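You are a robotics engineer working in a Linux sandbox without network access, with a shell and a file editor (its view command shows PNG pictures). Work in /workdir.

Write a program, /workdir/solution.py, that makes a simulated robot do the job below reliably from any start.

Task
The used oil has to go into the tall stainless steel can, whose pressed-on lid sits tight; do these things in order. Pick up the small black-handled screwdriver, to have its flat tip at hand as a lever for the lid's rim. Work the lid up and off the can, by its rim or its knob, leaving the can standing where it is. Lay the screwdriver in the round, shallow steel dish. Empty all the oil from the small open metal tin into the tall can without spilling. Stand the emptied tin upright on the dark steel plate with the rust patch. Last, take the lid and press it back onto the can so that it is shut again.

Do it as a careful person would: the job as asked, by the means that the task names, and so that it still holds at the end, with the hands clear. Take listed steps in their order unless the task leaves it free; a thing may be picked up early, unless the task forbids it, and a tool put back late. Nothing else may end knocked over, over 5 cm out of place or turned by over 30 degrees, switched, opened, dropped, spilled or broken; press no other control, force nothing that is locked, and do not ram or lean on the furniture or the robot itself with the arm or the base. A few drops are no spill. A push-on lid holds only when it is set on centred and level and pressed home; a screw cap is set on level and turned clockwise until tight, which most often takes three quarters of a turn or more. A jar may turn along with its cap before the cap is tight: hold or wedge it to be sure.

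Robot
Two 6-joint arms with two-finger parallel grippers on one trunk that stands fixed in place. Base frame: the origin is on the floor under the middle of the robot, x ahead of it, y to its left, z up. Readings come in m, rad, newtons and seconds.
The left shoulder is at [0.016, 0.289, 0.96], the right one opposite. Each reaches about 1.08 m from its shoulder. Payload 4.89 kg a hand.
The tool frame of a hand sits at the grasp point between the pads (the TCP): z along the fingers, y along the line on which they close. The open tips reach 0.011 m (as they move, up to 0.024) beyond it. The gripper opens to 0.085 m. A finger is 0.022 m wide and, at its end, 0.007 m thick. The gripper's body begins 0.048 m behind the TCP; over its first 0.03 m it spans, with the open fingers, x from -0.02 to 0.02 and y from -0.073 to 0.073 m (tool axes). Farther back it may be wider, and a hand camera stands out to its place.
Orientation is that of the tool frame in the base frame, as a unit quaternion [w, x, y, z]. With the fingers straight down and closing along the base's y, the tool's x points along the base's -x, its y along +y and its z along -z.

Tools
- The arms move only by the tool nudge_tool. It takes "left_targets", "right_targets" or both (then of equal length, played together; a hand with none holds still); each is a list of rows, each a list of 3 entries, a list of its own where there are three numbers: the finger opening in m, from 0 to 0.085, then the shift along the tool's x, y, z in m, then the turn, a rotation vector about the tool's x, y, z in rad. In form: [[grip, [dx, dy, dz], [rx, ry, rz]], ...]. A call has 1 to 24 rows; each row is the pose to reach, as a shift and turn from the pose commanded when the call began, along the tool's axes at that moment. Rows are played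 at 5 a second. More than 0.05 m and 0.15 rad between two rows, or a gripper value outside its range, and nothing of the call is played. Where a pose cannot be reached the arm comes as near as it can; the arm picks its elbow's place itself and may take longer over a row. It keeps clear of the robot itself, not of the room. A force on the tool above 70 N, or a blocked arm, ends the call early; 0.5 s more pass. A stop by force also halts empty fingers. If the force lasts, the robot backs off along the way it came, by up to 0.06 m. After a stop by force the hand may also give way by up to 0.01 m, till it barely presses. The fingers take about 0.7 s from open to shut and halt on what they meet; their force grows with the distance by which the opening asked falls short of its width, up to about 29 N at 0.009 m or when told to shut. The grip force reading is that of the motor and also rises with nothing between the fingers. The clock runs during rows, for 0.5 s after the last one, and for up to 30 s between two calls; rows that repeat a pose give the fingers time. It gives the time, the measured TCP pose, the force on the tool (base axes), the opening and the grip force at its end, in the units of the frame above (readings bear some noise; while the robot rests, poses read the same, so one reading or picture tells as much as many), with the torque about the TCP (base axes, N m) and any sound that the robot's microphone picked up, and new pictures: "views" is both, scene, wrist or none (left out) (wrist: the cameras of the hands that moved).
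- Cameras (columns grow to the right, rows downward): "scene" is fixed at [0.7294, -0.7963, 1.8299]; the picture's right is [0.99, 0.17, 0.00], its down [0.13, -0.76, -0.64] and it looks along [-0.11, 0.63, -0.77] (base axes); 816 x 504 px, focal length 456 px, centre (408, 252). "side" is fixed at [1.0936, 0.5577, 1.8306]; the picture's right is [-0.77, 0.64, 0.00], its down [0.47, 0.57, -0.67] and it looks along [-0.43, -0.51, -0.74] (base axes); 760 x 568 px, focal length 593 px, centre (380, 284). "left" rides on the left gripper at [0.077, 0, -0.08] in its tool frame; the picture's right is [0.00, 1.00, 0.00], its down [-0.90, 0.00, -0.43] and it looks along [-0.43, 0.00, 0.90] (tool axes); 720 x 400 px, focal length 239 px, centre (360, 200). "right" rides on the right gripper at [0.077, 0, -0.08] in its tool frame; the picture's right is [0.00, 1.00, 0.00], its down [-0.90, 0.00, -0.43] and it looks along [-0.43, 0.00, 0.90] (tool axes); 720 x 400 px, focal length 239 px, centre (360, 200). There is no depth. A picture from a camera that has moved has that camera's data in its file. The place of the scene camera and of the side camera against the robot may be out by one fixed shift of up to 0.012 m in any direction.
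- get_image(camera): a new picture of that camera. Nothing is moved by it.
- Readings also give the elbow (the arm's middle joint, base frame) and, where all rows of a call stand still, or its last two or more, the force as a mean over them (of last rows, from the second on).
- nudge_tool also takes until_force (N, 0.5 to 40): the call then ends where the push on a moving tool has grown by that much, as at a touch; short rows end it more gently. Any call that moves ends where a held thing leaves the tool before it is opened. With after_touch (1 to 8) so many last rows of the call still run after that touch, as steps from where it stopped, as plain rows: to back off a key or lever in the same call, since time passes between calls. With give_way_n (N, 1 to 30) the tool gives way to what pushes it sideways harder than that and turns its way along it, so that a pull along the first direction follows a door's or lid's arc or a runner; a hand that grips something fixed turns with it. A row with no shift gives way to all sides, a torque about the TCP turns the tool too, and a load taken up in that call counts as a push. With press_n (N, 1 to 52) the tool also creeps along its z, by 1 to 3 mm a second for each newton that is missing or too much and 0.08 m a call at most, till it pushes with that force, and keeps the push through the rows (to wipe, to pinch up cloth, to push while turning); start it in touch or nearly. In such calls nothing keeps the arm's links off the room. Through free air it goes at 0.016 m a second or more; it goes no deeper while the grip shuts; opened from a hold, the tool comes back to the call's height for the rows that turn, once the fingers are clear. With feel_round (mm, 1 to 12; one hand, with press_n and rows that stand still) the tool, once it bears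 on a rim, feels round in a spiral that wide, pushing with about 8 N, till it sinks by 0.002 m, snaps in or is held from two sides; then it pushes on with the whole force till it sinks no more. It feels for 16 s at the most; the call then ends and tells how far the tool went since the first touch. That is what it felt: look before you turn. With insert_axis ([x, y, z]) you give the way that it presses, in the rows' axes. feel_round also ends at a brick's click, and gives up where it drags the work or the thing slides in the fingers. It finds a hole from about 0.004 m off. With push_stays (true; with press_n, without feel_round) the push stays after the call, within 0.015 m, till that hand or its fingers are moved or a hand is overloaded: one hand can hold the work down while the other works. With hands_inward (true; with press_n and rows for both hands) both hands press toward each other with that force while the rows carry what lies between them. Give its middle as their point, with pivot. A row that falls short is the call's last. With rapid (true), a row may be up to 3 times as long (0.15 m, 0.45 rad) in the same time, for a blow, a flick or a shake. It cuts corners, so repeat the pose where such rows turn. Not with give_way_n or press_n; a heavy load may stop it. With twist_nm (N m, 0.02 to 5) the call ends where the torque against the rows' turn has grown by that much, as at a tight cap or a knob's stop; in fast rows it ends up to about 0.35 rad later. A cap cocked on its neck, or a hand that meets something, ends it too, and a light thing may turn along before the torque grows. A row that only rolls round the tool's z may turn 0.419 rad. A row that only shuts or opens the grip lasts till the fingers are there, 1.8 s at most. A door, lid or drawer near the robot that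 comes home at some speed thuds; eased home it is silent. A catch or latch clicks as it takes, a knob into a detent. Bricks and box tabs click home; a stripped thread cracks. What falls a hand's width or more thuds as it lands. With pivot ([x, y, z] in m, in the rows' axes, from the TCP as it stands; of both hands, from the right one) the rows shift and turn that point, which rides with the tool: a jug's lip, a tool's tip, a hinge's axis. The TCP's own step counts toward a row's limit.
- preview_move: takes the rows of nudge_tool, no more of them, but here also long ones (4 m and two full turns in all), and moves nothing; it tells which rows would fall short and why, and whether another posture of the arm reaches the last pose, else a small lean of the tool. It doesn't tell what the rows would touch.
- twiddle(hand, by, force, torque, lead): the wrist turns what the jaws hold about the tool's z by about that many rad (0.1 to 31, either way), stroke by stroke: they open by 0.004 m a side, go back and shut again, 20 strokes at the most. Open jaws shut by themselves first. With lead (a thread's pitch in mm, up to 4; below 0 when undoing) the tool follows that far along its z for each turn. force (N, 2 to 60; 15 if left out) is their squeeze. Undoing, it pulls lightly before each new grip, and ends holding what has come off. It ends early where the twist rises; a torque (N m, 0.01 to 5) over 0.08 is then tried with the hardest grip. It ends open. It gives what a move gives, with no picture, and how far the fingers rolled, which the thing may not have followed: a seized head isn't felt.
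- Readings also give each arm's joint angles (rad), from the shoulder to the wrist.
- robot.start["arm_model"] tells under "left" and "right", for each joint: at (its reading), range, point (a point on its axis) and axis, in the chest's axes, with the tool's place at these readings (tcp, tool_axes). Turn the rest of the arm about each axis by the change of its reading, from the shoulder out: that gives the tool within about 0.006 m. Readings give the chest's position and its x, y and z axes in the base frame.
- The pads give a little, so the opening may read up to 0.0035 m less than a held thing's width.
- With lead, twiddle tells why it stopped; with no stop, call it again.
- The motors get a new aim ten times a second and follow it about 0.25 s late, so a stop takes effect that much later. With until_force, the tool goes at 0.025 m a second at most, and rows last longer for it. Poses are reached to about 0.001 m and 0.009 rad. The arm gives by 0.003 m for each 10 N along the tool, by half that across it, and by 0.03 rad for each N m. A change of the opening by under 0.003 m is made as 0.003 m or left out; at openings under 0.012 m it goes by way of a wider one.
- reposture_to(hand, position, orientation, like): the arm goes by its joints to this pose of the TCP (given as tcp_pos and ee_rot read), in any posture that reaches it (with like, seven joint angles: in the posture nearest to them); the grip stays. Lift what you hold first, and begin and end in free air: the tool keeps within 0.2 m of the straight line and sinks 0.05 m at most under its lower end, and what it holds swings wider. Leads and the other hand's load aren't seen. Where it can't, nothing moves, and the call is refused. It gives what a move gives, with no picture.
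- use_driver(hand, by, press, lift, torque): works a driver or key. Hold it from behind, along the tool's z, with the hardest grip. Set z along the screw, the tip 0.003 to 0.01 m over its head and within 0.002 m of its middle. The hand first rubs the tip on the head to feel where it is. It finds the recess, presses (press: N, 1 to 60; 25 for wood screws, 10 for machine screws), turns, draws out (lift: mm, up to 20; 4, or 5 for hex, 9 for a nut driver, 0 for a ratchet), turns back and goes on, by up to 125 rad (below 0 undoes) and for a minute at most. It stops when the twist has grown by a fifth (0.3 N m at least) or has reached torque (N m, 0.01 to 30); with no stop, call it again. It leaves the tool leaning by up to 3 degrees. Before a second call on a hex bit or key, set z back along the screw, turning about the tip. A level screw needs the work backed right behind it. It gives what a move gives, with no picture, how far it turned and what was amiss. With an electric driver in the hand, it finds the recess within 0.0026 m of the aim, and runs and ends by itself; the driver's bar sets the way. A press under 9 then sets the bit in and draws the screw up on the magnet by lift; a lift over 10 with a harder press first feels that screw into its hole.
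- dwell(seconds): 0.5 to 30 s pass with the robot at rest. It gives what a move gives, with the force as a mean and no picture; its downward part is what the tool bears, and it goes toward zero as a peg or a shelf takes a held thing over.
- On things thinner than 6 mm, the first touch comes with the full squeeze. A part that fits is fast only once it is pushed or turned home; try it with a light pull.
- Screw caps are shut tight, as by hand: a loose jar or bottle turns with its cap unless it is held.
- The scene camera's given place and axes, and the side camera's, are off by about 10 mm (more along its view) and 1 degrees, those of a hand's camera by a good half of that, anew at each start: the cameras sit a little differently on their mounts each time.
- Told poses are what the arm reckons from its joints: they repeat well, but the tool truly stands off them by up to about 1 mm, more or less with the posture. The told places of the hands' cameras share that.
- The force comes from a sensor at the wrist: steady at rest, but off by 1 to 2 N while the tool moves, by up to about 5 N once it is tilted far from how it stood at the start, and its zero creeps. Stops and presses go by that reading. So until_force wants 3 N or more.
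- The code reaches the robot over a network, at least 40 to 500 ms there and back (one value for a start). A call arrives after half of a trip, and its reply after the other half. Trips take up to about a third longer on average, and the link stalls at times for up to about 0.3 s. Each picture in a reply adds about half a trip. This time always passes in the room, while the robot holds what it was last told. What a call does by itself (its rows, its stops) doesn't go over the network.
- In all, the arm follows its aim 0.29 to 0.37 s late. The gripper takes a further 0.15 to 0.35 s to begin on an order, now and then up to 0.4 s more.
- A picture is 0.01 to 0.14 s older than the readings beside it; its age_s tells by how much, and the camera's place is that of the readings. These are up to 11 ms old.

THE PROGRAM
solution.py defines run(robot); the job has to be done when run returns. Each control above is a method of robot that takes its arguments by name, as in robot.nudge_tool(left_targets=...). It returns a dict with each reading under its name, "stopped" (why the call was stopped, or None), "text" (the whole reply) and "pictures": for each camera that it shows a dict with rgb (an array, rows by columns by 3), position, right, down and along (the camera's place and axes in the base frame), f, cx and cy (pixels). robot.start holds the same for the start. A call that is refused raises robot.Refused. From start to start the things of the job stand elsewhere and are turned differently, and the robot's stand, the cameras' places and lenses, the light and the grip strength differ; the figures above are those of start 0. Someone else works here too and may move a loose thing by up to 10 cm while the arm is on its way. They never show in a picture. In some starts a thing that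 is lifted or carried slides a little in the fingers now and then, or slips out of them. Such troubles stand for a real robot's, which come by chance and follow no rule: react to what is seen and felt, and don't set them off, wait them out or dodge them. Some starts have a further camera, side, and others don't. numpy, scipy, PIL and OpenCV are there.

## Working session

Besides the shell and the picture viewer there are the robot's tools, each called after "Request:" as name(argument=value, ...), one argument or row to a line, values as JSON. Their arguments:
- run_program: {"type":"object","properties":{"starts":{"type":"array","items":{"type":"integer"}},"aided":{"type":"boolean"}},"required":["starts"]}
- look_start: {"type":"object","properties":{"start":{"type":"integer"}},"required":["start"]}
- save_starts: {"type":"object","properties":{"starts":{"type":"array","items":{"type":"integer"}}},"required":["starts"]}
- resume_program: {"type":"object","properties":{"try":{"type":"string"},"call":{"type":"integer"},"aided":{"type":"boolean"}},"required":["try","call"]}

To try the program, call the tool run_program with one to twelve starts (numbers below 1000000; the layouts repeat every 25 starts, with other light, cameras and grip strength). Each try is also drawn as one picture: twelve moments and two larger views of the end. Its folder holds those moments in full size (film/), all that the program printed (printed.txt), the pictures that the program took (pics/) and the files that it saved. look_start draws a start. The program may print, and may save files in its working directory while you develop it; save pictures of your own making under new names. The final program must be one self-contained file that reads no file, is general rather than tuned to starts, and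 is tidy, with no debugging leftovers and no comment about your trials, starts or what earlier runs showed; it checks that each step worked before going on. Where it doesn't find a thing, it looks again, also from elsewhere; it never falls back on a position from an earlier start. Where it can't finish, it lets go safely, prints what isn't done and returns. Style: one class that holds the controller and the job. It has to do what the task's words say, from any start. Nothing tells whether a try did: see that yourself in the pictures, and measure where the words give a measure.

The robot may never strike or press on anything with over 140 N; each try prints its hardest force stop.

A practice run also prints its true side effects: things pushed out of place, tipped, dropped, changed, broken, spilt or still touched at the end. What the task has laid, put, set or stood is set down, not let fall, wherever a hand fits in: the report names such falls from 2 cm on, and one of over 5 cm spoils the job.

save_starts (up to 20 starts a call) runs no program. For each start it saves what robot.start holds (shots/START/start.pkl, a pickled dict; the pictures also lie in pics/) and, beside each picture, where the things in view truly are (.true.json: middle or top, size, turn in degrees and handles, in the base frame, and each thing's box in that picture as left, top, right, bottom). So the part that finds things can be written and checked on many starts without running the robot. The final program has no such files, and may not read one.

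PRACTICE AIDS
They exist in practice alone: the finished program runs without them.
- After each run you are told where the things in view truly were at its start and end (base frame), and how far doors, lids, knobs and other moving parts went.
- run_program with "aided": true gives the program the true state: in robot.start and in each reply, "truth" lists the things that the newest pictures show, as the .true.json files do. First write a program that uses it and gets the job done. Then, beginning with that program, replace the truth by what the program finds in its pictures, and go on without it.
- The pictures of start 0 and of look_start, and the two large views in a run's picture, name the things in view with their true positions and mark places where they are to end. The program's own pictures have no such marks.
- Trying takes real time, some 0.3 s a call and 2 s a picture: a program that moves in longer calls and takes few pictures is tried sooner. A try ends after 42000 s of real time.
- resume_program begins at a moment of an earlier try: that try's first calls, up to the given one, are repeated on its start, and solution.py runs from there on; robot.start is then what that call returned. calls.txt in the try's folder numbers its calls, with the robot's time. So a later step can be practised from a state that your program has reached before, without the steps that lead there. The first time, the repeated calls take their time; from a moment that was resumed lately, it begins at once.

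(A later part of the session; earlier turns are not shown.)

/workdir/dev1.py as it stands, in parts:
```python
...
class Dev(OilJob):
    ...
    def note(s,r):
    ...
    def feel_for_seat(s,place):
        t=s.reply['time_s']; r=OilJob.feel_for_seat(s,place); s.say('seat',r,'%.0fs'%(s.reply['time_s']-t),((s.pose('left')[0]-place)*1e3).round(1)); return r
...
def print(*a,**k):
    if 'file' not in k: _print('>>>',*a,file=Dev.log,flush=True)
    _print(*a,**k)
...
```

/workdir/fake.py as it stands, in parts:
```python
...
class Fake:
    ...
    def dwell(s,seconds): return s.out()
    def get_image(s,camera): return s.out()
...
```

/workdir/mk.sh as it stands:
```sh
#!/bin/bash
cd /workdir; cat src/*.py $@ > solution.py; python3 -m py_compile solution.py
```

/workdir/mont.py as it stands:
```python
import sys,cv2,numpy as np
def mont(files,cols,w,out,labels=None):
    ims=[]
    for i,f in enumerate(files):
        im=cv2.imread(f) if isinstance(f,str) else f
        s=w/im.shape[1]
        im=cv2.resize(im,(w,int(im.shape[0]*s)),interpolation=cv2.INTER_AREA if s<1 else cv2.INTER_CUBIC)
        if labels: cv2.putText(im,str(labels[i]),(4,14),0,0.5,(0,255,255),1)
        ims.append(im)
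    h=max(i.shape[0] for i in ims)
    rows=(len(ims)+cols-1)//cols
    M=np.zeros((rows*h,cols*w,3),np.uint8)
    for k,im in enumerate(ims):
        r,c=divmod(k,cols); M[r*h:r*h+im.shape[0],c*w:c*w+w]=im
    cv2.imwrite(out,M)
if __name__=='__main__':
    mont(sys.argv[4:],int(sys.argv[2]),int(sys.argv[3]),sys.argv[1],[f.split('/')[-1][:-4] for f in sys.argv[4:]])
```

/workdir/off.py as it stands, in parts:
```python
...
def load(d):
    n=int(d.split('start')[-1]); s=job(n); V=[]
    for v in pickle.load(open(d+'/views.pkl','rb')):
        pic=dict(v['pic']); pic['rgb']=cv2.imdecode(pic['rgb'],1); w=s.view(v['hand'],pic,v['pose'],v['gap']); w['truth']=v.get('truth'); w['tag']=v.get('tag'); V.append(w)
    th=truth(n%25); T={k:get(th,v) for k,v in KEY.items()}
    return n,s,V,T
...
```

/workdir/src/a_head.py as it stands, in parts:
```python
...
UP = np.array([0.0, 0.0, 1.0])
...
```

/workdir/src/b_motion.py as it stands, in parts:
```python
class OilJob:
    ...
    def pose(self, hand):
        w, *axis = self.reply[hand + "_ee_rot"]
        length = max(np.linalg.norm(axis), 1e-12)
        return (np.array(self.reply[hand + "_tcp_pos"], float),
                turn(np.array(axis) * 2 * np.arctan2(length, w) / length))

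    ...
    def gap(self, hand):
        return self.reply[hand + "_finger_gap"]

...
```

View /workdir/runs/052_start116/film.png

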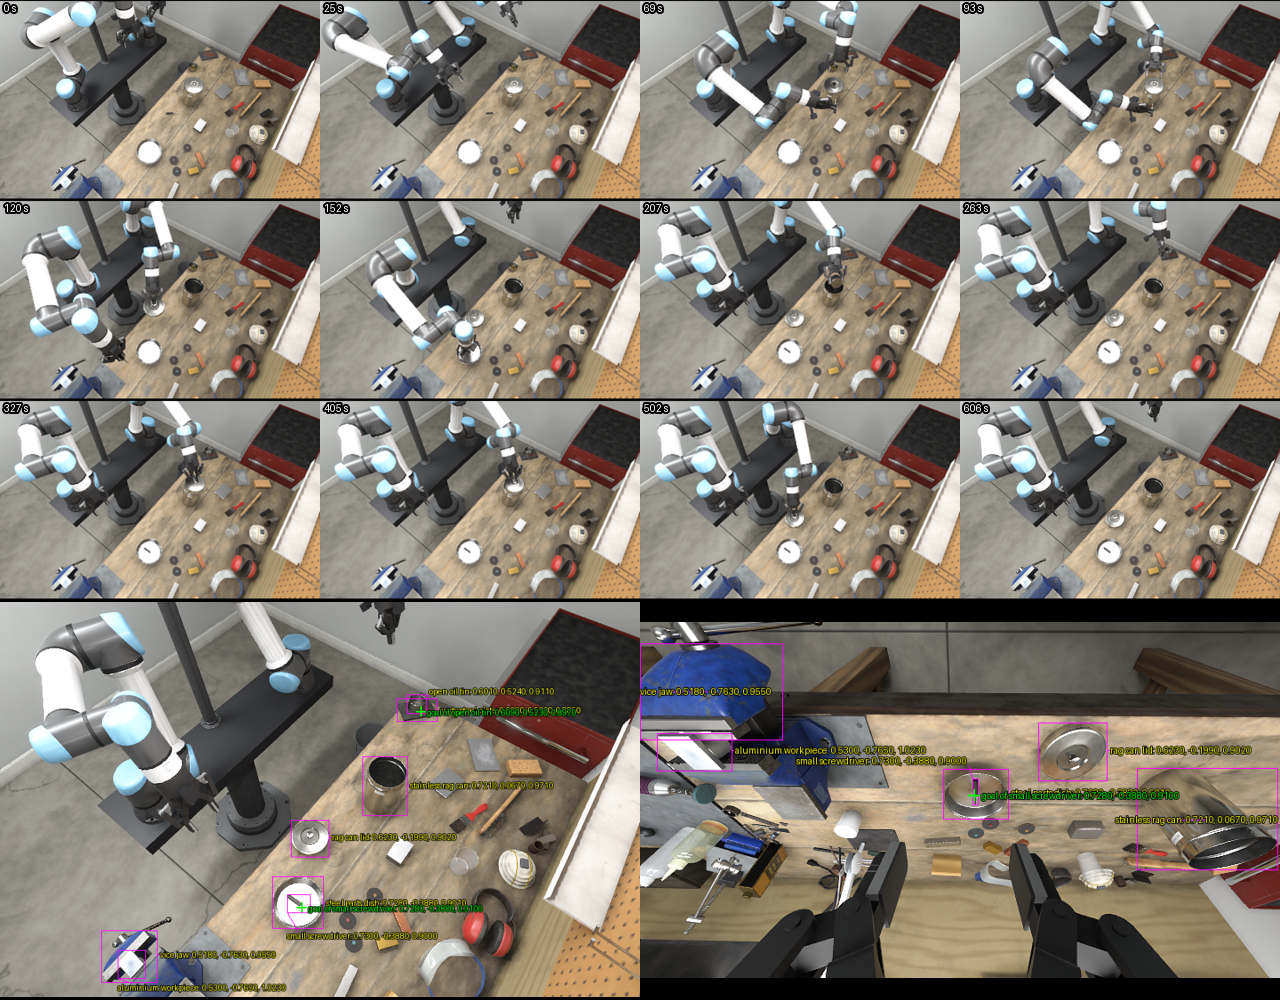

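```bash
cd /workdir; ls runs/052_start116 runs/052_start116/pics | head -70 | tr '\n' ' '; grep -n get_image runs/052_start116/calls.txt | tr '\n' ';'; echo; grep get_image runs/052_start120/calls.txt | tr '\n' ';'; echo; sed -n 20,45p runs/052_start123/calls.txt | tr '\n' ';'
```

```text
runs/052_start116: calls.txt film film.png pics printed.txt solution.py  runs/052_start116/pics: 000_left.json 000_left.png 000_right.json 000_right.png 000_scene.json 000_scene.png 000_side.json 000_side.png 003_left.json 003_left.png 006_right.json 006_right.png 009_left.json 009_left.png 011_right.json 011_right.png 015_left.json 015_left.png 017_right.json 017_right.png 021_left.json 021_left.png 023_right.json 023_right.png 027_left.json 027_left.png 029_right.json 029_right.png 034_right.json 034_right.png 046_left.json 046_left.png 069_left.json 069_left.png 073_left.json 073_left.png 093_right.json 093_right.png 104_right.json 104_right.png 109_left.json 109_left.png 113_left.json 113_left.png 121_left.json 121_left.png 123_left.json 123_left.png 126_left.json 126_left.png 138_left.json 138_left.png 144_left.json 144_left.png 156_left.json 156_left.png 161_left.json 161_left.png 164_left.json 164_left.png 167_left.json 3:3 3.9 s get_image;5:5 5.1 s get_image;8:8 8.4 s get_image;10:10 9.6 s get_image;13:13 14.6 s get_image;15:15 15.8 s get_image;18:18 19.9 s get_image;20:20 21.1 s get_image;23:23 24.7 s get_image;25:25 25.9 s get_image;29:29 48.7 s get_image;38:38 69.0 s get_image;56:56 103.3 s get_image;59:59 105.9 s get_image;75:75 139.2 s get_image;84:84 155.8 s get_image;88:88 166.9 s get_image;91:91 169.8 s get_image;98:98 184.5 s get_image;100:100 185.7 s get_image;103:103 190.8 s get_image;112:112 221.4 s get_image;117:117 235.8 s get_image;128:128 257.4 s get_image;132:132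 266.9 s get_image;135:135 271.4 s get_image;138:138 274.1 s get_image;206:206 378.8 s get_image;209:209 383.1 s get_image;212:212 385.8 s get_image;278:278 489.9 s get_image;281:281 494.3 s get_image;284:284 497.1 s get_image;
3 4.0 s get_image;5 5.2 s get_image;8 8.8 s get_image;10 10.1 s get_image;13 15.1 s get_image;15 16.3 s get_image;18 20.3 s get_image;20 21.6 s get_image;23 25.3 s get_image;25 26.5 s get_image;29 51.0 s get_image;39 75.3 s get_image;42 83.0 s get_image;45 88.4 s get_image;56 112.7 s get_image;59 118.2 s get_image;62 124.9 s get_image;65 131.3 s get_image;70 142.9 s get_image;73 149.3 s get_image;84 177.8 s get_image;87 184.2 s get_image;90 189.5 s get_image;93 196.2 s get_image;
20 25.8 s get_image;21 28.5 s nudge_tool;22 29.8 s dwell;23 30.1 s get_image;24 31.5 s dwell;25 31.8 s get_image;26 52.6 s nudge_tool;27 55.7 s nudge_tool;28 57.0 s dwell;29 57.3 s get_image;30 60.8 s nudge_tool;31 63.8 s nudge_tool;32 65.1 s dwell;33 67.0 s nudge_tool;34 68.7 s nudge_tool;35 72.2 s nudge_tool;36 77.1 s nudge_tool;37 79.8 s nudge_tool;38 83.6 s nudge_tool;39 84.8 s dwell;40 85.1 s get_image;41 89.2 s nudge_tool;42 90.4 s dwell;43 90.7 s get_image;44 94.8 s nudge_tool;45 96.1 s dwell;
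```

```bash
cd /workdir; ./mk.sh dev1.py
```

```text
(no output)
```

Request:
run_program(
  starts=[116,120,123],
  aided=true,
)

```text
start 116: the program ran to its end; ended at 352 s after 178 calls; force stops 0; side effects: none; picture: runs/053_start116/film.png
truly, at the start (base frame, m): small screwdriver middle [0.684, -0.093, 0.886], turned 40.0 degrees; stainless rag can middle [0.72, 0.07, 0.971], turned 97.0 degrees; steel parts dish middle [0.728, -0.388, 0.901], turned -32.0 degrees; open oil tin middle [0.587, 0.318, 0.901], turned 152.0 degrees; rusty steel plate middle [0.609, 0.523, 0.885], turned 51.0 degrees; rag can lid middle [0.72, 0.07, 1.064], turned 97.0 degrees
truly, at the end (base frame, m): small screwdriver middle [0.729, -0.389, 0.9], turned 3.0 degrees; stainless rag can middle [0.724, 0.067, 0.971], turned 99.0 degrees; steel parts dish middle [0.728, -0.388, 0.901], turned -32.0 degrees; open oil tin middle [0.608, 0.522, 0.911], turned 172.0 degrees; rusty steel plate middle [0.609, 0.523, 0.885], turned 51.0 degrees; rag can lid middle [0.724, 0.067, 1.064], turned 103.0 degrees; aluminium workpiece middle [0.53, -0.765, 1.023], turned -90.0 degrees; vice jaw middle [0.518, -0.763, 0.955], slid to -0.0004 (shut -0.036, open 0.07)
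truly, parts that move: lamp lower arm turns from -10 (shut) to 14 (open) degrees: -0 at the start, -0 to -0 on the way, -0 at the end; vice jaw slides from -36 (shut) to 70 (open) mm: -0.4 at the start, -0.4 to -0.4 on the way, -0.4 at the end; vice handle turns from 0 (shut) to 360 (open) degrees: -39.4 at the start, -39.4 to -39.4 on the way, -39.4 at the end
Trouble with shutting the can: the lid slipped out of the left hand.
The job is done.

start 120: the program ran to its end; ended at 415 s after 205 calls; force stops 0; side effects: none; picture: runs/053_start120/film.png
truly, at the start (base frame, m): small screwdriver middle [0.701, -0.106, 0.886], turned -29.0 degrees; stainless rag can middle [0.775, 0.071, 0.971], turned 65.0 degrees; steel parts dish middle [0.773, -0.248, 0.901], turned -26.0 degrees; open oil tin middle [0.748, 0.211, 0.901], turned 70.0 degrees; rusty steel plate middle [0.783, 0.361, 0.885], turned 84.0 degrees; rag can lid middle [0.775, 0.071, 1.064], turned 65.0 degrees
truly, at the end (base frame, m): small screwdriver middle [0.771, -0.249, 0.9], turned 14.0 degrees; stainless rag can middle [0.779, 0.07, 0.971], turned 66.0 degrees; steel parts dish middle [0.773, -0.248, 0.901], turned -26.0 degrees; open oil tin middle [0.782, 0.362, 0.911], turned 79.0 degrees; rusty steel plate middle [0.783, 0.361, 0.885], turned 84.0 degrees; rag can lid middle [0.779, 0.07, 1.064], turned 123.0 degrees; aluminium workpiece middle [0.58, -0.715, 1.023], turned -90.0 degrees; vice jaw middle [0.568, -0.713, 0.955], slid to -0.0004 (shut -0.036, open 0.07); vice handle middle [0.474, -0.712, 0.933], turned to -39.4 degrees (shut 0.0, open 360.0); vice tommy bar middle [0.471, -0.67, 0.882], slid to -0.0 (shut 0.0, open 0.132)
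truly, parts that move: vice jaw slides from -36 (shut) to 70 (open) mm: -0.4 at the start, -0.4 to -0.4 on the way, -0.4 at the end; vice handle turns from 0 (shut) to 360 (open) degrees: -39.4 at the start, -39.4 to -39.4 on the way, -39.4 at the end; vice tommy bar slides from 0 (shut) to 132 (open) mm: -0 at the start, -0 to -0 on the way, -0 at the end; lamp lower arm turns from -10 (shut) to 14 (open) degrees: -0 at the start, -0 to -0 on the way, -0 at the end
Trouble with taking the lid off: the screwdriver slipped out of the right hand.
Trouble with shutting the can: the lid slipped out of the left hand.
Trouble with shutting the can: the lid slipped out of the left hand.
The job is done.

start 123: the program ran to its end; ended at 387 s after 174 calls; force stops 0; side effects: none; picture: runs/053_start123/film.png
truly, at the start (base frame, m): small screwdriver middle [0.634, -0.241, 0.886], turned -31.0 degrees; stainless rag can middle [0.791, -0.005, 0.971], turned 83.0 degrees; steel parts dish middle [0.808, -0.503, 0.901], turned 132.0 degrees; open oil tin middle [0.642, 0.067, 0.901], turned -153.0 degrees; rusty steel plate middle [0.739, 0.32, 0.885], turned -160.0 degrees; rag can lid middle [0.791, -0.005, 1.064], turned 83.0 degrees
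truly, at the end (base frame, m): small screwdriver middle [0.805, -0.503, 0.9], turned -7.0 degrees; stainless rag can middle [0.796, -0.005, 0.971], turned 86.0 degrees; steel parts dish middle [0.808, -0.503, 0.901], turned 132.0 degrees; open oil tin middle [0.738, 0.321, 0.911], turned -131.0 degrees; rusty steel plate middle [0.739, 0.32, 0.885], turned -160.0 degrees; rag can lid middle [0.796, -0.005, 1.064], turned 83.0 degrees; aluminium workpiece middle [0.58, -0.765, 1.023], turned -90.0 degrees; vice jaw middle [0.568, -0.763, 0.955], slid to -0.0004 (shut -0.036, open 0.07); vice handle middle [0.474, -0.762, 0.933], turned to -39.4 degrees (shut 0.0, open 360.0)
truly, parts that move: vice jaw slides from -36 (shut) to 70 (open) mm: -0.4 at the start, -0.4 to -0.4 on the way, -0.4 at the end; lamp lower arm turns from -10 (shut) to 14 (open) degrees: -0 at the start, -0 to -0 on the way, -0 at the end; vice handle turns from 0 (shut) to 360 (open) degrees: -39.4 at the start, -39.4 to -39.4 on the way, -39.4 at the end
Trouble with shutting the can: the lid slipped out of the left hand.
The job is done.
```

```bash
cd /workdir; for n in 116 120 123; do echo == $n; grep -E '^[0-9.]+ (see|took|let|seat|check|tight|  ERR|    STOP|    \[)|>>>' runs/053_start$n/log.txt | cut -c1-230 | head -60; done
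```

```text
== 116
25.6 see 9 lid [0.7206 0.0688 1.042 ] 0.0 score 0.39 err [ 0.6 -1.2] 
25.6 see 9 tin [0.5877 0.3173 0.88  ] 0.0 score 0.67 err [ 0.7 -0.7] 
25.6 see 9 dish [ 0.7302 -0.3883  0.88  ] 0.0 score 0.52 err [ 2.2 -0.3] 
25.6 see 9 plate [0.6097 0.5215 0.88  ] 51.0 score 0.36 err [ 0.7 -1.5] 
25.6 see 9 screwdriver [ 0.6724 -0.1034  0.88  ] 40.0 score 0.41 err [1.1 0.3] 0
47.7 see 10 screwdriver [ 0.6724 -0.103   0.88  ] 40.0 score 0.51 err [1.1 0.6] 0
56.4 took screwdriver [ 0.6791 -0.0977  0.9054] 0.0129 F0 0.6
68.6 see 11 lid [0.7201 0.0685 1.042 ] 0.0 score 0.44 err [ 0.1 -1.5] 
81.6     ['heard: pop']
83.1     ['heard: snap']
96.2     ['heard: pop']
117.4 see 12 lid [0.7258 0.0646 1.042 ] 0.0 score 0.35 err [ 1.8 -1.4] 
120.0 check 13 lid 0.24 off 0.08 0.06
125.9 took lid [0.7183 0.0685 1.0941] 0.0228 F0 -1.2
142.0 let go lid [ 0.62 -0.2   0.88] dz -0.6 [-0.1  0.7 -0.2]
154.2 see 14 dish [ 0.7301 -0.3879  0.88  ] 0.0 score 0.49 err [2.1 0.1] 
162.0 let go screwdriver [ 0.7221 -0.3883  0.8935] dz 0.4 [-0.7 -0.7  0.7]
170.7 check 15 dish 0.63 off 0.17 0.03
170.7 see 15 screwdriver [ 0.7145 -0.3893  0.8935] 3.0 score 0.51 err [2.  0.6] 0
182.6 see 16 tin [0.5882 0.317  0.88  ] 0.0 score 0.53 err [ 1.2 -1. ] 
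185.6 check 17 tin 0.71 off 0.29 0.10
192.2 took tin [0.5875 0.3167 0.9042] 0.0649 F0 -0.9
200.3 see 18 can [0.7247 0.0649 0.88  ] 0.0 score 0.87 err [ 0.7 -1.1] 
206.6 check 20 can 0.62 off 0.42 0.05
252.1 see 22 plate [0.609 0.522 0.88 ] 51.0 score 0.49 err [ 0. -1.] 
265.1 let go tin [0.609 0.522 0.89 ] dz 1.5 [ 0.2  4.1 -1.4]
272.9 check 23 plate 0.36 off 0.19 0.09
272.9 see 23 tin [0.6085 0.5217 0.89  ] 0.0 score 0.78 err [ 0.5 -0.3] 
272.9 see 23 tin [0.6085 0.5217 0.89  ] 0.0 score 0.78 err [ 0.5 -0.3] 
283.2 see 24 can [0.7248 0.065  0.88  ] 0.0 score 0.84 err [ 0.8 -1. ] 
287.6 see 25 lid [ 0.6185 -0.1985  0.88  ] 0.0 score 0.41 err [ 0.5 -0.5] 
290.3 check 26 lid 0.36 off 0.12 0.04
296.4 took lid [ 0.6125 -0.1922  0.9318] 0.0228 F0 -0.9
297.7     STOP stopped in row 5 (left hand): the held thing left the tool; the commanded pose is now the measured one
299.2   ERR the lid slipped out of the left hand {'left': (array([ 0.613, -0.192,  0.978]), array([ 0.613, -0.192,  0.976]), array([ 0.63,  0.62,  1.56,  2.96,  1.42, -0.15]))}
>>> Trouble with shutting the can: the lid slipped out of the left hand.
309.9 see 27 can [0.7252 0.0649 0.88  ] 0.0 score 0.84 err [ 1.2 -1.1] 
315.1 see 28 lid [ 0.6158 -0.1956  0.88  ] 0.0 score 0.43 err [ 0.8 -0.6] 
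318.0 check 29 lid 0.36 off 0.10 0.05
324.2 took lid [ 0.6105 -0.1891  0.9316] 0.0228 F0 -0.6
340.1 seat True 4s [-0.1  0.3  1.3]
342.3     ['heard: snap']
344.7 let go lid [0.7252 0.0649 1.042 ] dz 0.2 [-0.3  2.8 -3.2]
>>> The job is done.
== 120
26.2 see 9 lid [0.7753 0.0721 1.042 ] 0.0 score 0.40 err [0.3 1.1] 
26.2 see 9 tin [0.7481 0.2124 0.88  ] 0.0 score 0.58 err [0.1 1.4] 
26.2 see 9 dish [ 0.7724 -0.2478  0.88  ] 0.0 score 0.48 err [-0.6  0.2] 
26.2 see 9 plate [0.7806 0.3625 0.88  ] 84.0 score 0.42 err [-2.4  1.5] 
26.2 see 9 screwdriver [ 0.6869 -0.0973  0.88  ] 331.0 score 0.40 err [0.4 0.7] 0
50.1 see 10 screwdriver [ 0.6864 -0.0986  0.88  ] 331.0 score 0.52 err [-0.2 -0.6] 0
59.0 took screwdriver [ 0.6944 -0.1026  0.9051] 0.0128 F0 0.4
60.5     ['heard: thud']
60.5     STOP stopped in row 6 (right hand): the held thing left the tool; the commanded pose is now the measured one
62.3   ERR the screwdriver slipped out of the right hand {'right': (array([ 0.86 , -0.109,  1.154]), array([ 0.695, -0.103,  1.144]), array([0.27, 0.51, 0.92, 1.43, 1.57, 0.78]))}
>>> Trouble with taking the lid off: the screwdriver slipped out of the right hand.
75.0 see 11 screwdriver [ 0.7027 -0.106   0.88  ] 329.0 score 0.58 err [-0.  -0.3] -1
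83.8 took screwdriver [ 0.7098 -0.11    0.9054] 0.0128 F0 0.4
99.1 see 12 lid [0.7752 0.0723 1.042 ] 0.0 score 0.47 err [0.2 1.3] 
113.3     ['heard: pop']
135.2 see 13 lid [0.7788 0.0701 1.042 ] 0.0 score 0.37 err [-0.2  1.1] 
137.9 check 14 lid 0.23 off 0.07 0.09
143.9 took lid [0.7711 0.0739 1.0941] 0.0229 F0 1.6
162.1 let go lid [0.72 0.54 0.88] dz -0.7 [0.  1.2 2. ]
174.4 see 15 dish [ 0.7737 -0.2478  0.88  ] 0.0 score 0.50 err [0.7 0.2] 
182.4 let go screwdriver [ 0.766  -0.2497  0.8935] dz 0.7 [0.  0.1 0.8]
191.5 check 16 dish 0.59 off 0.18 0.03
191.5 see 16 screwdriver [ 0.7569 -0.2523  0.8935] 14.0 score 0.53 err [1.9 0.7] 0
204.0 see 17 tin [0.7487 0.212  0.88  ] 0.0 score 0.54 err [0.7 1. ] 
207.0 check 18 tin 0.72 off 0.29 0.14
213.8 took tin [0.7487 0.2122 0.9038] 0.0651 F0 1.2
221.5 see 19 can [0.7781 0.0705 0.88  ] 0.0 score 0.82 err [-0.9  1.5] 
227.9 check 21 can 0.53 off 0.30 0.06
272.1 see 23 plate [0.7814 0.3623 0.88  ] 84.0 score 0.49 err [-1.6  1.3] 
285.2 let go tin [0.7814 0.3623 0.89  ] dz 1.0 [0.6 0.3 1.3]
293.3 check 24 plate 0.29 off 0.16 0.06
293.3 see 24 tin [0.7816 0.3621 0.89  ] 0.0 score 0.63 err [-0.4  0.1] 
293.3 see 24 tin [0.7816 0.3621 0.89  ] 0.0 score 0.63 err [-0.4  0.1] 
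303.8 see 25 can [0.7781 0.0706 0.88  ] 0.0 score 0.86 err [-0.9  1.6] 
309.0 see 26 lid [0.7221 0.5416 0.88  ] 0.0 score 0.32 err [-0.9  1.6] 
311.8 check 27 lid 0.30 off 0.07 0.06
318.4 took lid [0.7141 0.5401 0.9313] 0.0229 F0 1.0
321.5     ['heard: thud']
321.5     STOP stopped in row 20 (left hand): the held thing left the tool; the commanded pose is now the measured one
326.0   ERR the lid slipped out of the left hand {'left': (array([0.77 , 0.074, 1.138]), array([0.727, 0.428, 1.151]), array([-0.28,  0.09,  1.83,  2.69,  1.4 , -0.18]))}
>>> Trouble with shutting the can: the lid slipped out of the left hand.
333.8 see 28 can [0.7779 0.0705 0.88  ] 0.0 score 0.86 err [-1.1  1.5] 
338.6 see 29 lid [0.7266 0.502  0.88  ] 0.0 score 0.27 err [-1.4  1. ] 
343.0 see 30 lid [0.7272 0.5024 0.88  ] 0.0 score 0.38 err [-0.8  1.4] 
345.8 check 31 lid 0.30 off 0.05 0.04
352.3 took lid [0.719  0.5011 0.9315] 0.0229 F0 1.2
355.4     ['heard: thud']
355.4     STOP stopped in row 13 (left hand): the held thing left the tool; the commanded pose is now the measured one
358.5   ERR the lid slipped out of the left hand {'left': (array([0.77 , 0.074, 1.138]), array([0.72 , 0.495, 1.15 ]), array([-0.39,  0.08,  1.83,  2.68,  1.38, -0.19]))}
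>>> Trouble with shutting the can: the lid slipped out of the left hand.
366.4 see 32 can [0.7781 0.0703 0.88  ] 0.0 score 0.86 err [-0.9  1.3] 
371.7 see 33 lid [0.7118 0.502  0.88  ] 0.0 score 0.32 err [-1.2  2. ] 
374.4 check 34 lid 0.26 off 0.06 0.07
380.9 took lid [0.7036 0.5009 0.9317] 0.0229 F0 1.2
401.1 seat True 7s [-0.4 -0.2  1.5]
404.6     ['heard: snap']
407.1 let go lid [0.7781 0.0703 1.042 ] dz -0.0 [ 0.8 -0.4 -3. ]
>>> The job is done.
== 123
33.3 see 9 lid [ 0.7921 -0.0035  1.042 ] 0.0 score 0.34 err [1.1 1.5] 
33.3 see 9 tin [0.6426 0.0677 0.88  ] 0.0 score 0.70 err [0.6 0.7] 
33.3 see 9 dish [ 0.8094 -0.5006  0.88  ] 0.0 score 0.47 err [1.4 2.4] 
33.3 see 9 plate [0.7384 0.321  0.88  ] 20.0 score 0.38 err [-0.6  1. ] 
33.3 see 9 screwdriver [ 0.6211 -0.2316  0.88  ] 329.0 score 0.26 err [1.3 1. ] 0
58.8 see 10 screwdriver [ 0.6211 -0.2332  0.88  ] 328.0 score 0.47 err [ 1.2 -0.7] -1
68.8 took screwdriver [ 0.6286 -0.2375  0.9049] 0.0127 F0 0.8
85.4 see 11 lid [ 0.7915 -0.0044  1.042 ] 0.0 score 0.45 err [0.5 0.6] 
101.2     ['heard: pop']
125.5 see 12 lid [ 0.7959 -0.0059  1.042 ] 0.0 score 0.43 err [0.9 0.1] 
128.8 check 13 lid 0.27 off 0.10 0.04
135.6 took lid [ 0.7883 -0.0018  1.0935] 0.0228 F0 0.6
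152.3 let go lid [ 0.72 -0.18  0.88] dz -1.5 [ 0.8 -1.6  1.6]
164.8 see 14 dish [ 0.8082 -0.5025  0.88  ] 0.0 score 0.44 err [0.2 0.5] 
173.5 let go screwdriver [ 0.8003 -0.5017  0.8935] dz 0.6 [-0.8  0.8  1.1]
183.3 check 15 dish 0.48 off 0.16 0.03
183.3 see 15 screwdriver [ 0.7892 -0.5006  0.8935] 354.0 score 0.33 err [0.6 0.4] 1
196.8 see 16 tin [0.6425 0.0671 0.88  ] 0.0 score 0.45 err [0.5 0.1] 
200.5 check 17 tin 0.74 off 0.31 0.09
208.0 took tin [0.6422 0.0668 0.9043] 0.0644 F0 0.3
215.0 see 18 can [ 0.7955 -0.0058  0.88  ] 0.0 score 0.81 err [-0.5  0.2] 
222.5 check 20 can 0.56 off 0.31 0.07
269.9 see 22 plate [0.7376 0.3199 0.88  ] 20.0 score 0.40 err [-1.4 -0.1] 
284.1 let go tin [0.7376 0.3199 0.89  ] dz 1.9 [ 0.5 -1.9  1.2]
292.7 check 23 plate 0.32 off 0.18 0.04
292.7 see 23 tin [0.7383 0.3198 0.89  ] 0.0 score 0.63 err [ 0.3 -1.2] 
292.7 see 23 tin [0.7383 0.3198 0.89  ] 0.0 score 0.63 err [ 0.3 -1.2] 
303.9 see 24 can [ 0.7952 -0.0052  0.88  ] 0.0 score 0.85 err [-0.8  0.8] 
308.4 see 25 lid [ 0.7204 -0.1796  0.88  ] 0.0 score 0.45 err [-0.6  0.4] 
311.8 check 26 lid 0.27 off 0.09 0.04
319.0 took lid [ 0.7141 -0.1734  0.9316] 0.0228 F0 0.7
322.4     STOP stopped in row 7 (left hand): the held thing left the tool; the commanded pose is now the measured one
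324.5   ERR the lid slipped out of the left hand {'left': (array([ 0.788, -0.001,  1.138]), array([ 0.714, -0.174,  1.084]), array([ 0.55,  0.64,  1.23,  2.65,  1.43, -0.14]))}
>>> Trouble with shutting the can: the lid slipped out of the left hand.
335.4 see 27 can [ 0.7952 -0.0053  0.88  ] 0.0 score 0.85 err [-0.8  0.7] 
340.1 see 28 lid [ 0.7063 -0.2014  0.88  ] 0.0 score 0.40 err [-0.7  0.6] 
344.7 see 29 lid [ 0.7063 -0.2015  0.88  ] 0.0 score 0.50 err [-0.7  0.5] 
348.1 check 30 lid 0.28 off 0.10 0.04
355.6 took lid [ 0.7007 -0.1958  0.9313] 0.0228 F0 0.6
371.3 seat True 4s [ 0.1 -0.2  8.5]
375.3     ['heard: snap']
378.2 let go lid [ 0.7952 -0.0053  1.042 ] dz 7.4 [ 0.1 -2.1 -1.2]
>>> The job is done.
```

```bash
cd /workdir; ls runs/052_start116/pics/*.png | tail -12 | xargs -n1 basename | tr '\n' ' '; sed -n '138,150p;195,214p' runs/052_start116/calls.txt | tr '\n' ';'; cat > pv.py <<'E'
import sys,cv2,glob
from mont import mont
ims=[];lab=[]
d=glob.glob('runs/'+sys.argv[2])[0]; fs=sorted(f for f in glob.glob(d+'/pics/*.png') if not f.split('/')[-1].startswith('000'))
for i in sys.argv[3:]: ims.append(cv2.imread(fs[int(i)])); lab.append(i+' '+fs[int(i)].split('/')[-1])
mont(ims,2,int(sys.argv[1]),'v/a.png',lab)
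E
python3 pv.py 720 052_start116 24 25 26 27 28 29
```

```text
138_left.png 144_left.png 156_left.png 161_left.png 164_left.png 167_left.png 241_left.png 245_left.png 248_left.png 318_left.png 321_left.png 324_left.png 138 274.1 s get_image;139 276.3 s nudge_tool;140 277.4 s dwell;141 279.1 s nudge_tool;142 280.4 s nudge_tool;143 282.1 s nudge_tool;144 287.6 s nudge_tool;145 289.8 s nudge_tool;146 290.8 s dwell;147 293.3 s nudge_tool;148 294.4 s nudge_tool;149 295.8 s nudge_tool;150 296.9 s nudge_tool;195 357.6 s nudge_tool;196 363.1 s nudge_tool;197 365.0 s nudge_tool;198 367.1 s nudge_tool;199 369.0 s nudge_tool;200 369.9 s nudge_tool;201 371.1 s nudge_tool;202 372.8 s nudge_tool;203 374.3 s nudge_tool;204 377.7 s nudge_tool;205 378.7 s dwell;206 378.8 s get_image;207 382.0 s nudge_tool;208 383.1 s dwell;209 383.1 s get_image;210 384.6 s nudge_tool;211 385.7 s dwell;212 385.8 s get_image;213 388.0 s nudge_tool;214 389.1 s dwell;
```

View /workdir/v/a.png

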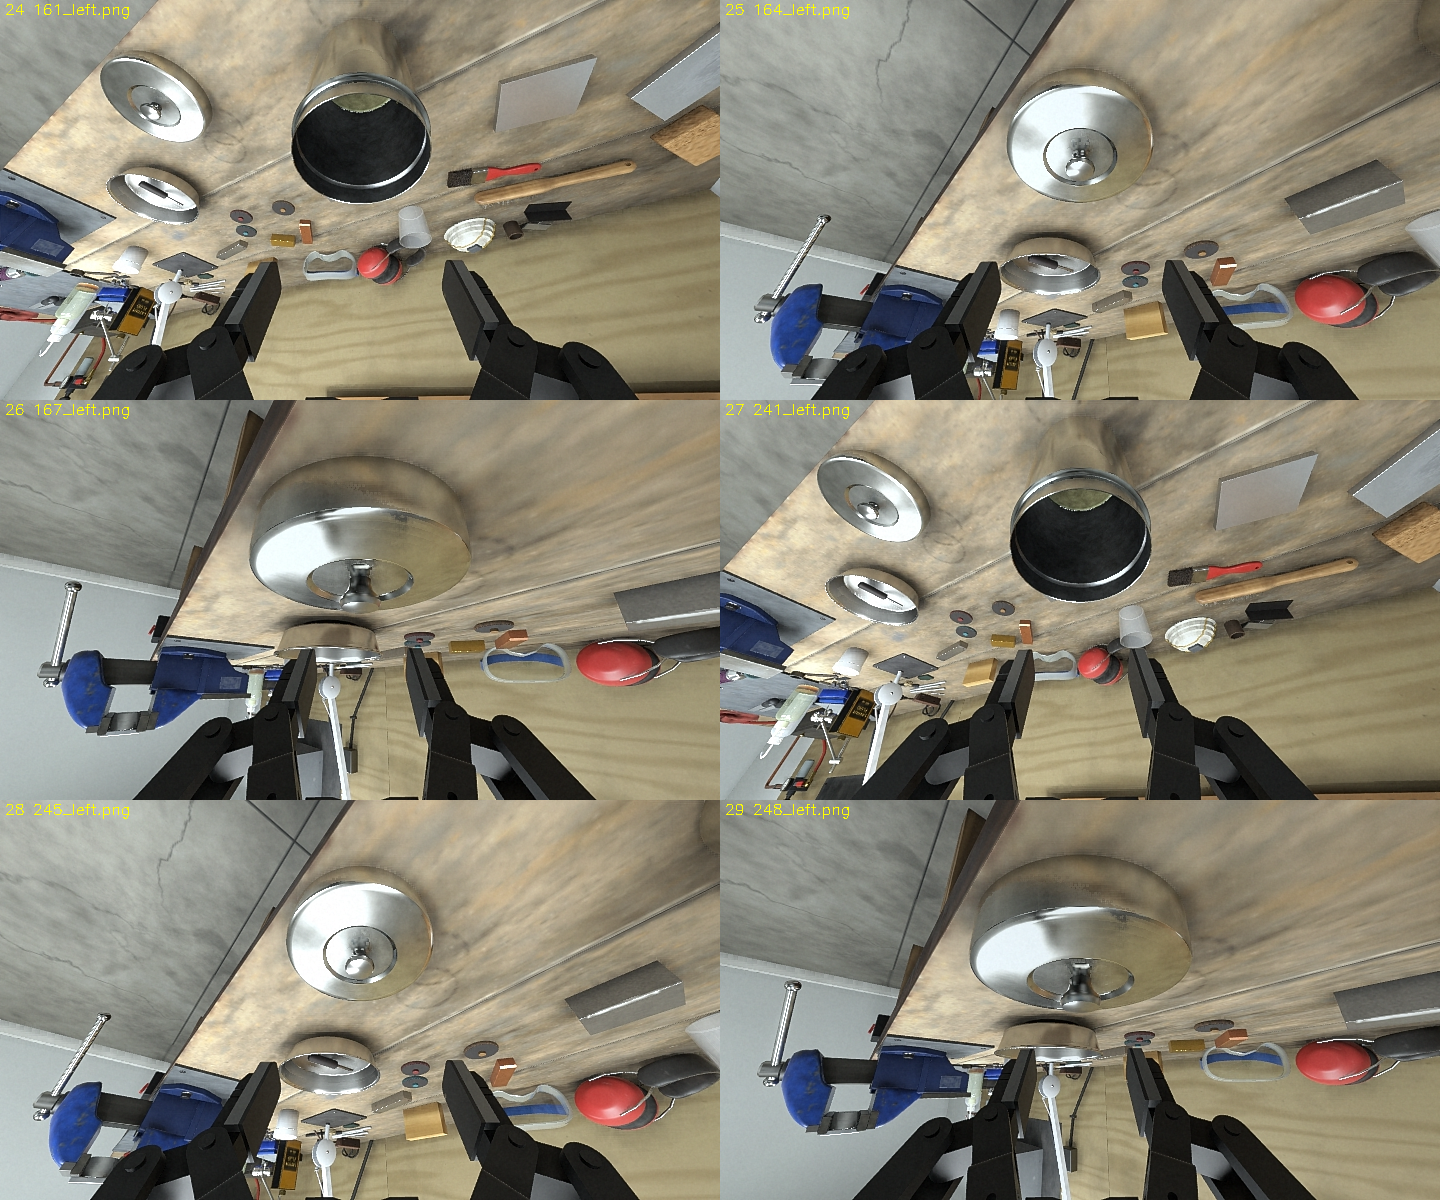

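```bash
cd /workdir; cat > probe.py <<'E'
import cv2,numpy as np
def run(robot):
    for c in ('left','right','scene'):
        r=robot.get_image(camera=c); cv2.imwrite(f'p_{c}.png',np.asarray(r['pictures'][c]['rgb'])[...,::-1])
        t=r.get('truth'); t=t.get('things',t) if isinstance(t,dict) else t
        if c=='scene':
            for x in t:
                if any(k in x['name'] for k in ('lid','can','screwd')): print({k:v for k,v in x.items() if k not in('box',)})
    r=robot.dwell(seconds=0.5)
    for k in r:
        if k.endswith(('tcp_pos','ee_rot','gap','force')): print(k,r[k])
E
cp probe.py solution.py
```

```text
(no output)
```

Request:
resume_program(
  try="052_start116",
  call=146,
  aided=true,
)

```text
start 116: the program ran to its end; ended at 292 s after 4 calls; force stops 0; side effects: none; picture: runs/054_start116/film.png
truly, at the start (base frame, m): small screwdriver middle [0.684, -0.093, 0.886], turned 40.0 degrees; stainless rag can middle [0.72, 0.07, 0.971], turned 97.0 degrees; steel parts dish middle [0.728, -0.388, 0.901], turned -32.0 degrees; open oil tin middle [0.587, 0.318, 0.901], turned 152.0 degrees; rusty steel plate middle [0.609, 0.523, 0.885], turned 51.0 degrees; rag can lid middle [0.72, 0.07, 1.064], turned 97.0 degrees
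truly, at the end (base frame, m): small screwdriver middle [0.73, -0.388, 0.9], turned 3.0 degrees; stainless rag can middle [0.723, 0.067, 0.971], turned 98.0 degrees; steel parts dish middle [0.728, -0.388, 0.901], turned -32.0 degrees; open oil tin middle [0.601, 0.524, 0.911], turned 170.0 degrees; rusty steel plate middle [0.609, 0.523, 0.885], turned 51.0 degrees; rag can lid middle [0.72, 0.067, 1.101], turned 106.0 degrees; rough steel block middle [0.88, -0.06, 0.895], turned -90.0 degrees; bright steel plate middle [0.875, 0.275, 0.886], turned -101.0 degrees; aluminium workpiece middle [0.53, -0.765, 1.023], turned -90.0 degrees; oil brush middle [1.005, 0.2, 0.886], turned -107.0 degrees; plastic rinsing cup middle [1.055, 0.02, 0.918], turned -90.0 degrees; coarse buffing disc middle [0.895, -0.225, 0.885], turned -90.0 degrees; vice jaw middle [0.518, -0.763, 0.955], slid to -0.0004 (shut -0.036, open 0.07)
truly, parts that move: lamp lower arm turns from -10 (shut) to 14 (open) degrees: -0 at the start, -0 to -0 on the way, -0 at the end; vice jaw slides from -36 (shut) to 70 (open) mm: -0.4 at the start, -0.4 to -0.4 on the way, -0.4 at the end; vice handle turns from 0 (shut) to 360 (open) degrees: -39.4 at the start, -39.4 to -39.4 on the way, -39.4 at the end
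{'name': 'small screwdriver', 'centre': [0.73, -0.388, 0.9], 'size': [0.081, 0.013, 0.013], 'yaw': 3.0, 'tilt': 0, 'foot_top_z': [0.894, 0.907]}
{'name': 'stainless rag can', 'centre': [0.723, 0.067, 0.971], 'size': [0.117, 0.117, 0.182], 'yaw': 98.0, 'tilt': 0, 'foot_top_z': [0.88, 1.062]}
{'name': 'rag can lid', 'centre': [0.72, 0.067, 1.101], 'size': [0.126, 0.126, 0.044], 'yaw': 106.0, 'tilt': 2, 'foot_top_z': [1.077, 1.125], 'handles': [[0.72, 0.067, 1.117]]}
left_tcp_pos [0.7152, 0.0698, 1.1385]
left_ee_rot [0.373, 0.225, 0.895, -0.094]
left_ft_force [-0.1, 2.1, -1.9]
left_mean force [-0.15, 2.06, -2.02]
left_finger_gap 0.0221
left_grip_force 26.9
right_tcp_pos [0.4792, -0.4193, 1.2188]
right_ee_rot [0.175, 0.0, 0.985, -0.001]
right_ft_force [-1.0, 0.3, -1.6]
right_mean force [-1.02, 0.19, -1.58]
right_finger_gap 0.0605
right_grip_force 0.0
```

```bash
cd /workdir; cat > mkkeep.py <<'E'
import pickle,sys,numpy as np
s=pickle.load(open(f'/workdir/shots/{int(sys.argv[1])%25}/start.pkl','rb'))
keep={k:s[k] for k in ('arm_model','chest axes','chest position','left_joint angles','right_joint angles')}
def plain(x):
    if isinstance(x,dict): return {k:plain(v) for k,v in x.items()}
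    if isinstance(x,(list,tuple,np.ndarray)): return [plain(v) for v in x]
    return x.item() if isinstance(x,np.generic) else x
open('/workdir/keep.py','w').write('KEEP=%r\n'%plain(keep)+'''
def resumed(robot,cls=None):
    class R:
        def __getattr__(s,k): return getattr(robot,k)
    r=R(); r.start={**robot.start,**KEEP}; s=(cls or Dev)(r); s.reply={**r.start,**robot.start}; return s
''')
E
python3 mkkeep.py 116; cat > dev5.py <<'E'
class P(Dev):
    def move(s,h,*a,**k):
        r=Dev.move(s,h,*a,**k)
        if 'until_force' in k:
            f=s.reply['left_ft_force']; tq=s.reply['left_wrist_torque']; s.note(s.robot.get_image(camera='left')); l=s.tr['lid']; c=s.tr['can']
            print(((s.pose('left')[0]-s.place)*1e3).round(1),f,tq,'lid-can',((np.array(l['centre'])-c['centre']-[0,0,0.093])*1e3).round(),'tilt',l['tilt'],l['foot_top_z'],'gap',s.gap('left'))
        return r
def run(robot):
    s=resumed(robot,P); s.held['left']='lid'; s.opening['left']=0.0; s.lid_fast=False
    s.place=s.pose('left')[0]-UP*0.045
    print(s.feel_for_seat(s.place))
E
./mk.sh dev1.py keep.py dev5.py
```

```text
(no output)
```

Request:
resume_program(
  try="052_start116",
  call=146,
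  aided=true,
)

```text
start 116: the program ran to its end; ended at 309 s after 17 calls; force stops 0; side effects: none; picture: runs/055_start116/film.png
truly, at the start (base frame, m): small screwdriver middle [0.684, -0.093, 0.886], turned 40.0 degrees; stainless rag can middle [0.72, 0.07, 0.971], turned 97.0 degrees; steel parts dish middle [0.728, -0.388, 0.901], turned -32.0 degrees; open oil tin middle [0.587, 0.318, 0.901], turned 152.0 degrees; rusty steel plate middle [0.609, 0.523, 0.885], turned 51.0 degrees; rag can lid middle [0.72, 0.07, 1.064], turned 97.0 degrees
truly, at the end (base frame, m): small screwdriver middle [0.73, -0.388, 0.9], turned 3.0 degrees; stainless rag can middle [0.722, 0.066, 0.971], turned 99.0 degrees; steel parts dish middle [0.728, -0.388, 0.901], turned -32.0 degrees; open oil tin middle [0.601, 0.524, 0.911], turned 170.0 degrees; rusty steel plate middle [0.609, 0.523, 0.885], turned 51.0 degrees; rag can lid middle [0.722, 0.066, 1.065], turned 106.0 degrees; rough steel block middle [0.88, -0.06, 0.895], turned -90.0 degrees; bright steel plate middle [0.875, 0.275, 0.886], turned -101.0 degrees; oil brush middle [1.005, 0.2, 0.886], turned -107.0 degrees; plastic rinsing cup middle [1.055, 0.02, 0.918], turned -90.0 degrees; aluminium workpiece middle [0.53, -0.765, 1.023], turned -90.0 degrees; coarse buffing disc middle [0.895, -0.225, 0.885], turned -90.0 degrees; vice jaw middle [0.518, -0.763, 0.955], slid to -0.0004 (shut -0.036, open 0.07)
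truly, parts that move: vice jaw slides from -36 (shut) to 70 (open) mm: -0.4 at the start, -0.4 to -0.4 on the way, -0.4 at the end
[ 0.1 -0.3 26.6] [-0.2, 2.4, -2.5] [-0.26, -0.17, -0.19] lid-can [-2.  0. 18.] tilt 4 [1.054, 1.111] gap 0.0223
[-0.8  1.5 27.2] [-0.3, 2.1, -2.5] [-0.25, -0.18, -0.16] lid-can [-1.  1. 19.] tilt 6 [1.053, 1.114] gap 0.0221
[ 0.1 -2.4 27.9] [-0.1, 2.4, -2.1] [-0.27, -0.12, -0.19] lid-can [-1. -1. 20.] tilt 1 [1.061, 1.108] gap 0.0223
[ 1.1  1.7 28.2] [-0.1, 2.2, -2.2] [-0.24, -0.14, -0.15] lid-can [-1.  3. 21.] tilt 0 [1.063, 1.107] gap 0.0221
[-1.9 -0.2 27.1] [-0.4, 2.0, -1.6] [-0.22, -0.15, -0.14] lid-can [-3.  1. 20.] tilt 1 [1.06, 1.107] gap 0.0221
[ 2.  -1.6  9. ] [-0.5, 2.4, -1.0] [-0.27, -0.13, -0.14] lid-can [0. 0. 1.] tilt 0 [1.043, 1.088] gap 0.0221
True
```

```bash
cd /workdir; awk 'NR>1{d=$2-p} {p=$2} NR>=146 && NR<=200 || NR>=218 && NR<=272|| NR>=290{printf "%s:%.1f%s ", $1,d,($4=="nudge_tool"?"":substr($4,1,1))}' runs/052_start116/calls.txt; cat > probe.py <<'E'
import cv2,numpy as np
def run(robot):
    r=robot.get_image(camera='left'); cv2.imwrite(f'p_left.png',np.asarray(r['pictures']['left']['rgb'])[...,::-1])
    r=robot.get_image(camera='scene')
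    t=r.get('truth'); t=t.get('things',t) if isinstance(t,dict) else t
    for x in t:
        if any(k in x['name'] for k in ('lid','can','screwd')): print({k:v for k,v in x.items() if k not in('box','size')})
    r=robot.start
    for k in r:
        if k.endswith(('tcp_pos','gap','ft_force','stopped')): print(k,r[k])
E
cp probe.py solution.py
```

```text
146:1.0d 147:2.5 148:1.1 149:1.4 150:1.1 151:1.7 152:1.1 153:1.6 154:1.1 155:1.6 156:1.1 157:1.6 158:1.3 159:1.6 160:1.1 161:1.6 162:1.1 163:1.6 164:1.1 165:1.6 166:1.1 167:1.5 168:1.1 169:1.6 170:1.1 171:1.6 172:1.2 173:1.5 174:1.1 175:1.6 176:1.1 177:1.6 178:1.1 179:1.6 180:1.1 181:1.6 182:1.1 183:1.6 184:1.1 185:1.5 186:1.1 187:1.6 188:1.2 189:1.6 190:1.1 191:1.6 192:1.1 193:1.6 194:1.3 195:0.9 196:5.5 197:1.9 198:2.1 199:1.9 200:0.9 218:5.7 219:2.1 220:1.1d 221:2.8 222:1.1 223:1.5 224:1.1 225:1.6 226:1.1 227:1.6 228:1.1 229:1.6 230:1.2 231:1.6 232:1.1 233:1.6 234:1.1 235:1.7 236:1.1 237:1.6 238:1.1 239:1.6 240:1.1 241:1.6 242:1.1 243:1.6 244:1.1 245:1.6 246:1.1 247:1.6 248:1.1 249:1.6 250:1.1 251:1.6 252:1.2 253:1.6 254:1.1 255:1.6 256:1.1 257:1.7 258:1.1 259:1.6 260:1.1 261:1.7 262:1.0 263:1.7 264:1.0 265:1.7 266:1.1 267:1.6 268:1.5 269:0.9 270:5.6 271:1.9 272:2.0 290:5.5 291:2.1 292:1.1d 293:2.7 294:1.1 295:1.6 296:1.1 297:1.6 298:1.1 299:1.7 300:1.1 301:1.6 302:1.1 303:1.6 304:1.1 305:1.7 306:1.1 307:1.6 308:1.1 309:1.6 310:1.1 311:1.6 312:1.1 313:1.6 314:1.1 315:1.6 316:1.1 317:1.6 318:1.1 319:1.6 320:1.1 321:1.6 322:1.1 323:1.6 324:1.1 325:1.6 326:1.1 327:1.6 328:1.1 329:1.6 330:1.1 331:1.6 332:1.1 333:1.8 334:1.2 335:1.6 336:1.1 337:1.6 338:1.1 339:1.5 340:1.3 341:0.9 342:5.6 343:2.1 344:2.0 345:1.3 346:0.9 347:1.3 348:1.5 349:0.9 350:2.6 351:3.9 352:0.9 353:1.0 354:0.9 
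```

Request:
resume_program(
  try="052_start116",
  call=157,
  aided=true,
)

```text
start 116: the program ran to its end; ended at 307 s after 2 calls; force stops 0; side effects: none; picture: runs/056_start116/film.png
truly, at the start (base frame, m): small screwdriver middle [0.684, -0.093, 0.886], turned 40.0 degrees; stainless rag can middle [0.72, 0.07, 0.971], turned 97.0 degrees; steel parts dish middle [0.728, -0.388, 0.901], turned -32.0 degrees; open oil tin middle [0.587, 0.318, 0.901], turned 152.0 degrees; rusty steel plate middle [0.609, 0.523, 0.885], turned 51.0 degrees; rag can lid middle [0.72, 0.07, 1.064], turned 97.0 degrees
truly, at the end (base frame, m): small screwdriver middle [0.73, -0.388, 0.9], turned 3.0 degrees; stainless rag can middle [0.723, 0.067, 0.971], turned 98.0 degrees; steel parts dish middle [0.728, -0.388, 0.901], turned -32.0 degrees; open oil tin middle [0.601, 0.524, 0.911], turned 170.0 degrees; rusty steel plate middle [0.609, 0.523, 0.885], turned 51.0 degrees; rag can lid middle [0.723, 0.066, 1.083], turned 106.0 degrees; rough steel block middle [0.88, -0.06, 0.895], turned -90.0 degrees; bright steel plate middle [0.875, 0.275, 0.886], turned -101.0 degrees; oil brush middle [1.005, 0.2, 0.886], turned -107.0 degrees; plastic rinsing cup middle [1.055, 0.02, 0.918], turned -90.0 degrees; aluminium workpiece middle [0.53, -0.765, 1.023], turned -90.0 degrees; coarse buffing disc middle [0.895, -0.225, 0.885], turned -90.0 degrees; vice jaw middle [0.518, -0.763, 0.955], slid to -0.0004 (shut -0.036, open 0.07)
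truly, parts that move: vice jaw slides from -36 (shut) to 70 (open) mm: -0.4 at the start, -0.4 to -0.4 on the way, -0.4 at the end
{'name': 'small screwdriver', 'centre': [0.73, -0.388, 0.9], 'yaw': 3.0, 'tilt': 0, 'foot_top_z': [0.894, 0.907]}
{'name': 'stainless rag can', 'centre': [0.723, 0.067, 0.971], 'yaw': 98.0, 'tilt': 0, 'foot_top_z': [0.88, 1.062]}
{'name': 'rag can lid', 'centre': [0.723, 0.066, 1.083], 'yaw': 106.0, 'tilt': 2, 'foot_top_z': [1.058, 1.109], 'handles': [[0.723, 0.066, 1.099]]}
stopped stopped in row 5 (left hand): the force on the tool changed by as much as was asked; the commanded pose now lies on the row's line, as far along as the tool got
left_tcp_pos [0.7182, 0.0682, 1.1196]
left_ft_force [-0.3, 2.1, -1.9]
left_finger_gap 0.0223
right_tcp_pos [0.479, -0.4193, 1.2188]
right_ft_force [-1.3, 0.1, -1.4]
right_finger_gap 0.0605
```

```bash
cd /workdir; python3 -c "
import cv2
from mont import mont
mont([cv2.imread(f) for f in ('runs/054_start116/p_left.png','runs/056_start116/p_left.png')],2,720,'v/a.png',['above','touch'])"; grep -h 'seat ' runs/04[0-9]_*/log.txt runs/053*/log.txt | grep -E 'seat (True|False)' | awk '{print $3,$4}' | sort | uniq -c; grep -l feel_round e*.py src_bak*/*.py runs/*/solution.py | tr '\n' ' ' | cut -c1-600
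```

```text
     11 True 4s
      4 True 7s
e14.py src_bak_035/e_job.py src_bak_039/e_job.py runs/026_start11/solution.py runs/027_start11/solution.py runs/028_start11/solution.py runs/028_start5/solution.py runs/029_start11/solution.py runs/030_start100/solution.py runs/031_start1/solution.py runs/031_start10/solution.py runs/031_start12/solution.py runs/031_start13/solution.py runs/031_start14/solution.py runs/031_start2/solution.py runs/031_start3/solution.py runs/031_start4/solution.py runs/031_start6/solution.py runs/031_start7/solution.py runs/031_start8/solution.py runs/031_start9/solution.py runs/032_start7/solution.py runs/033_
```

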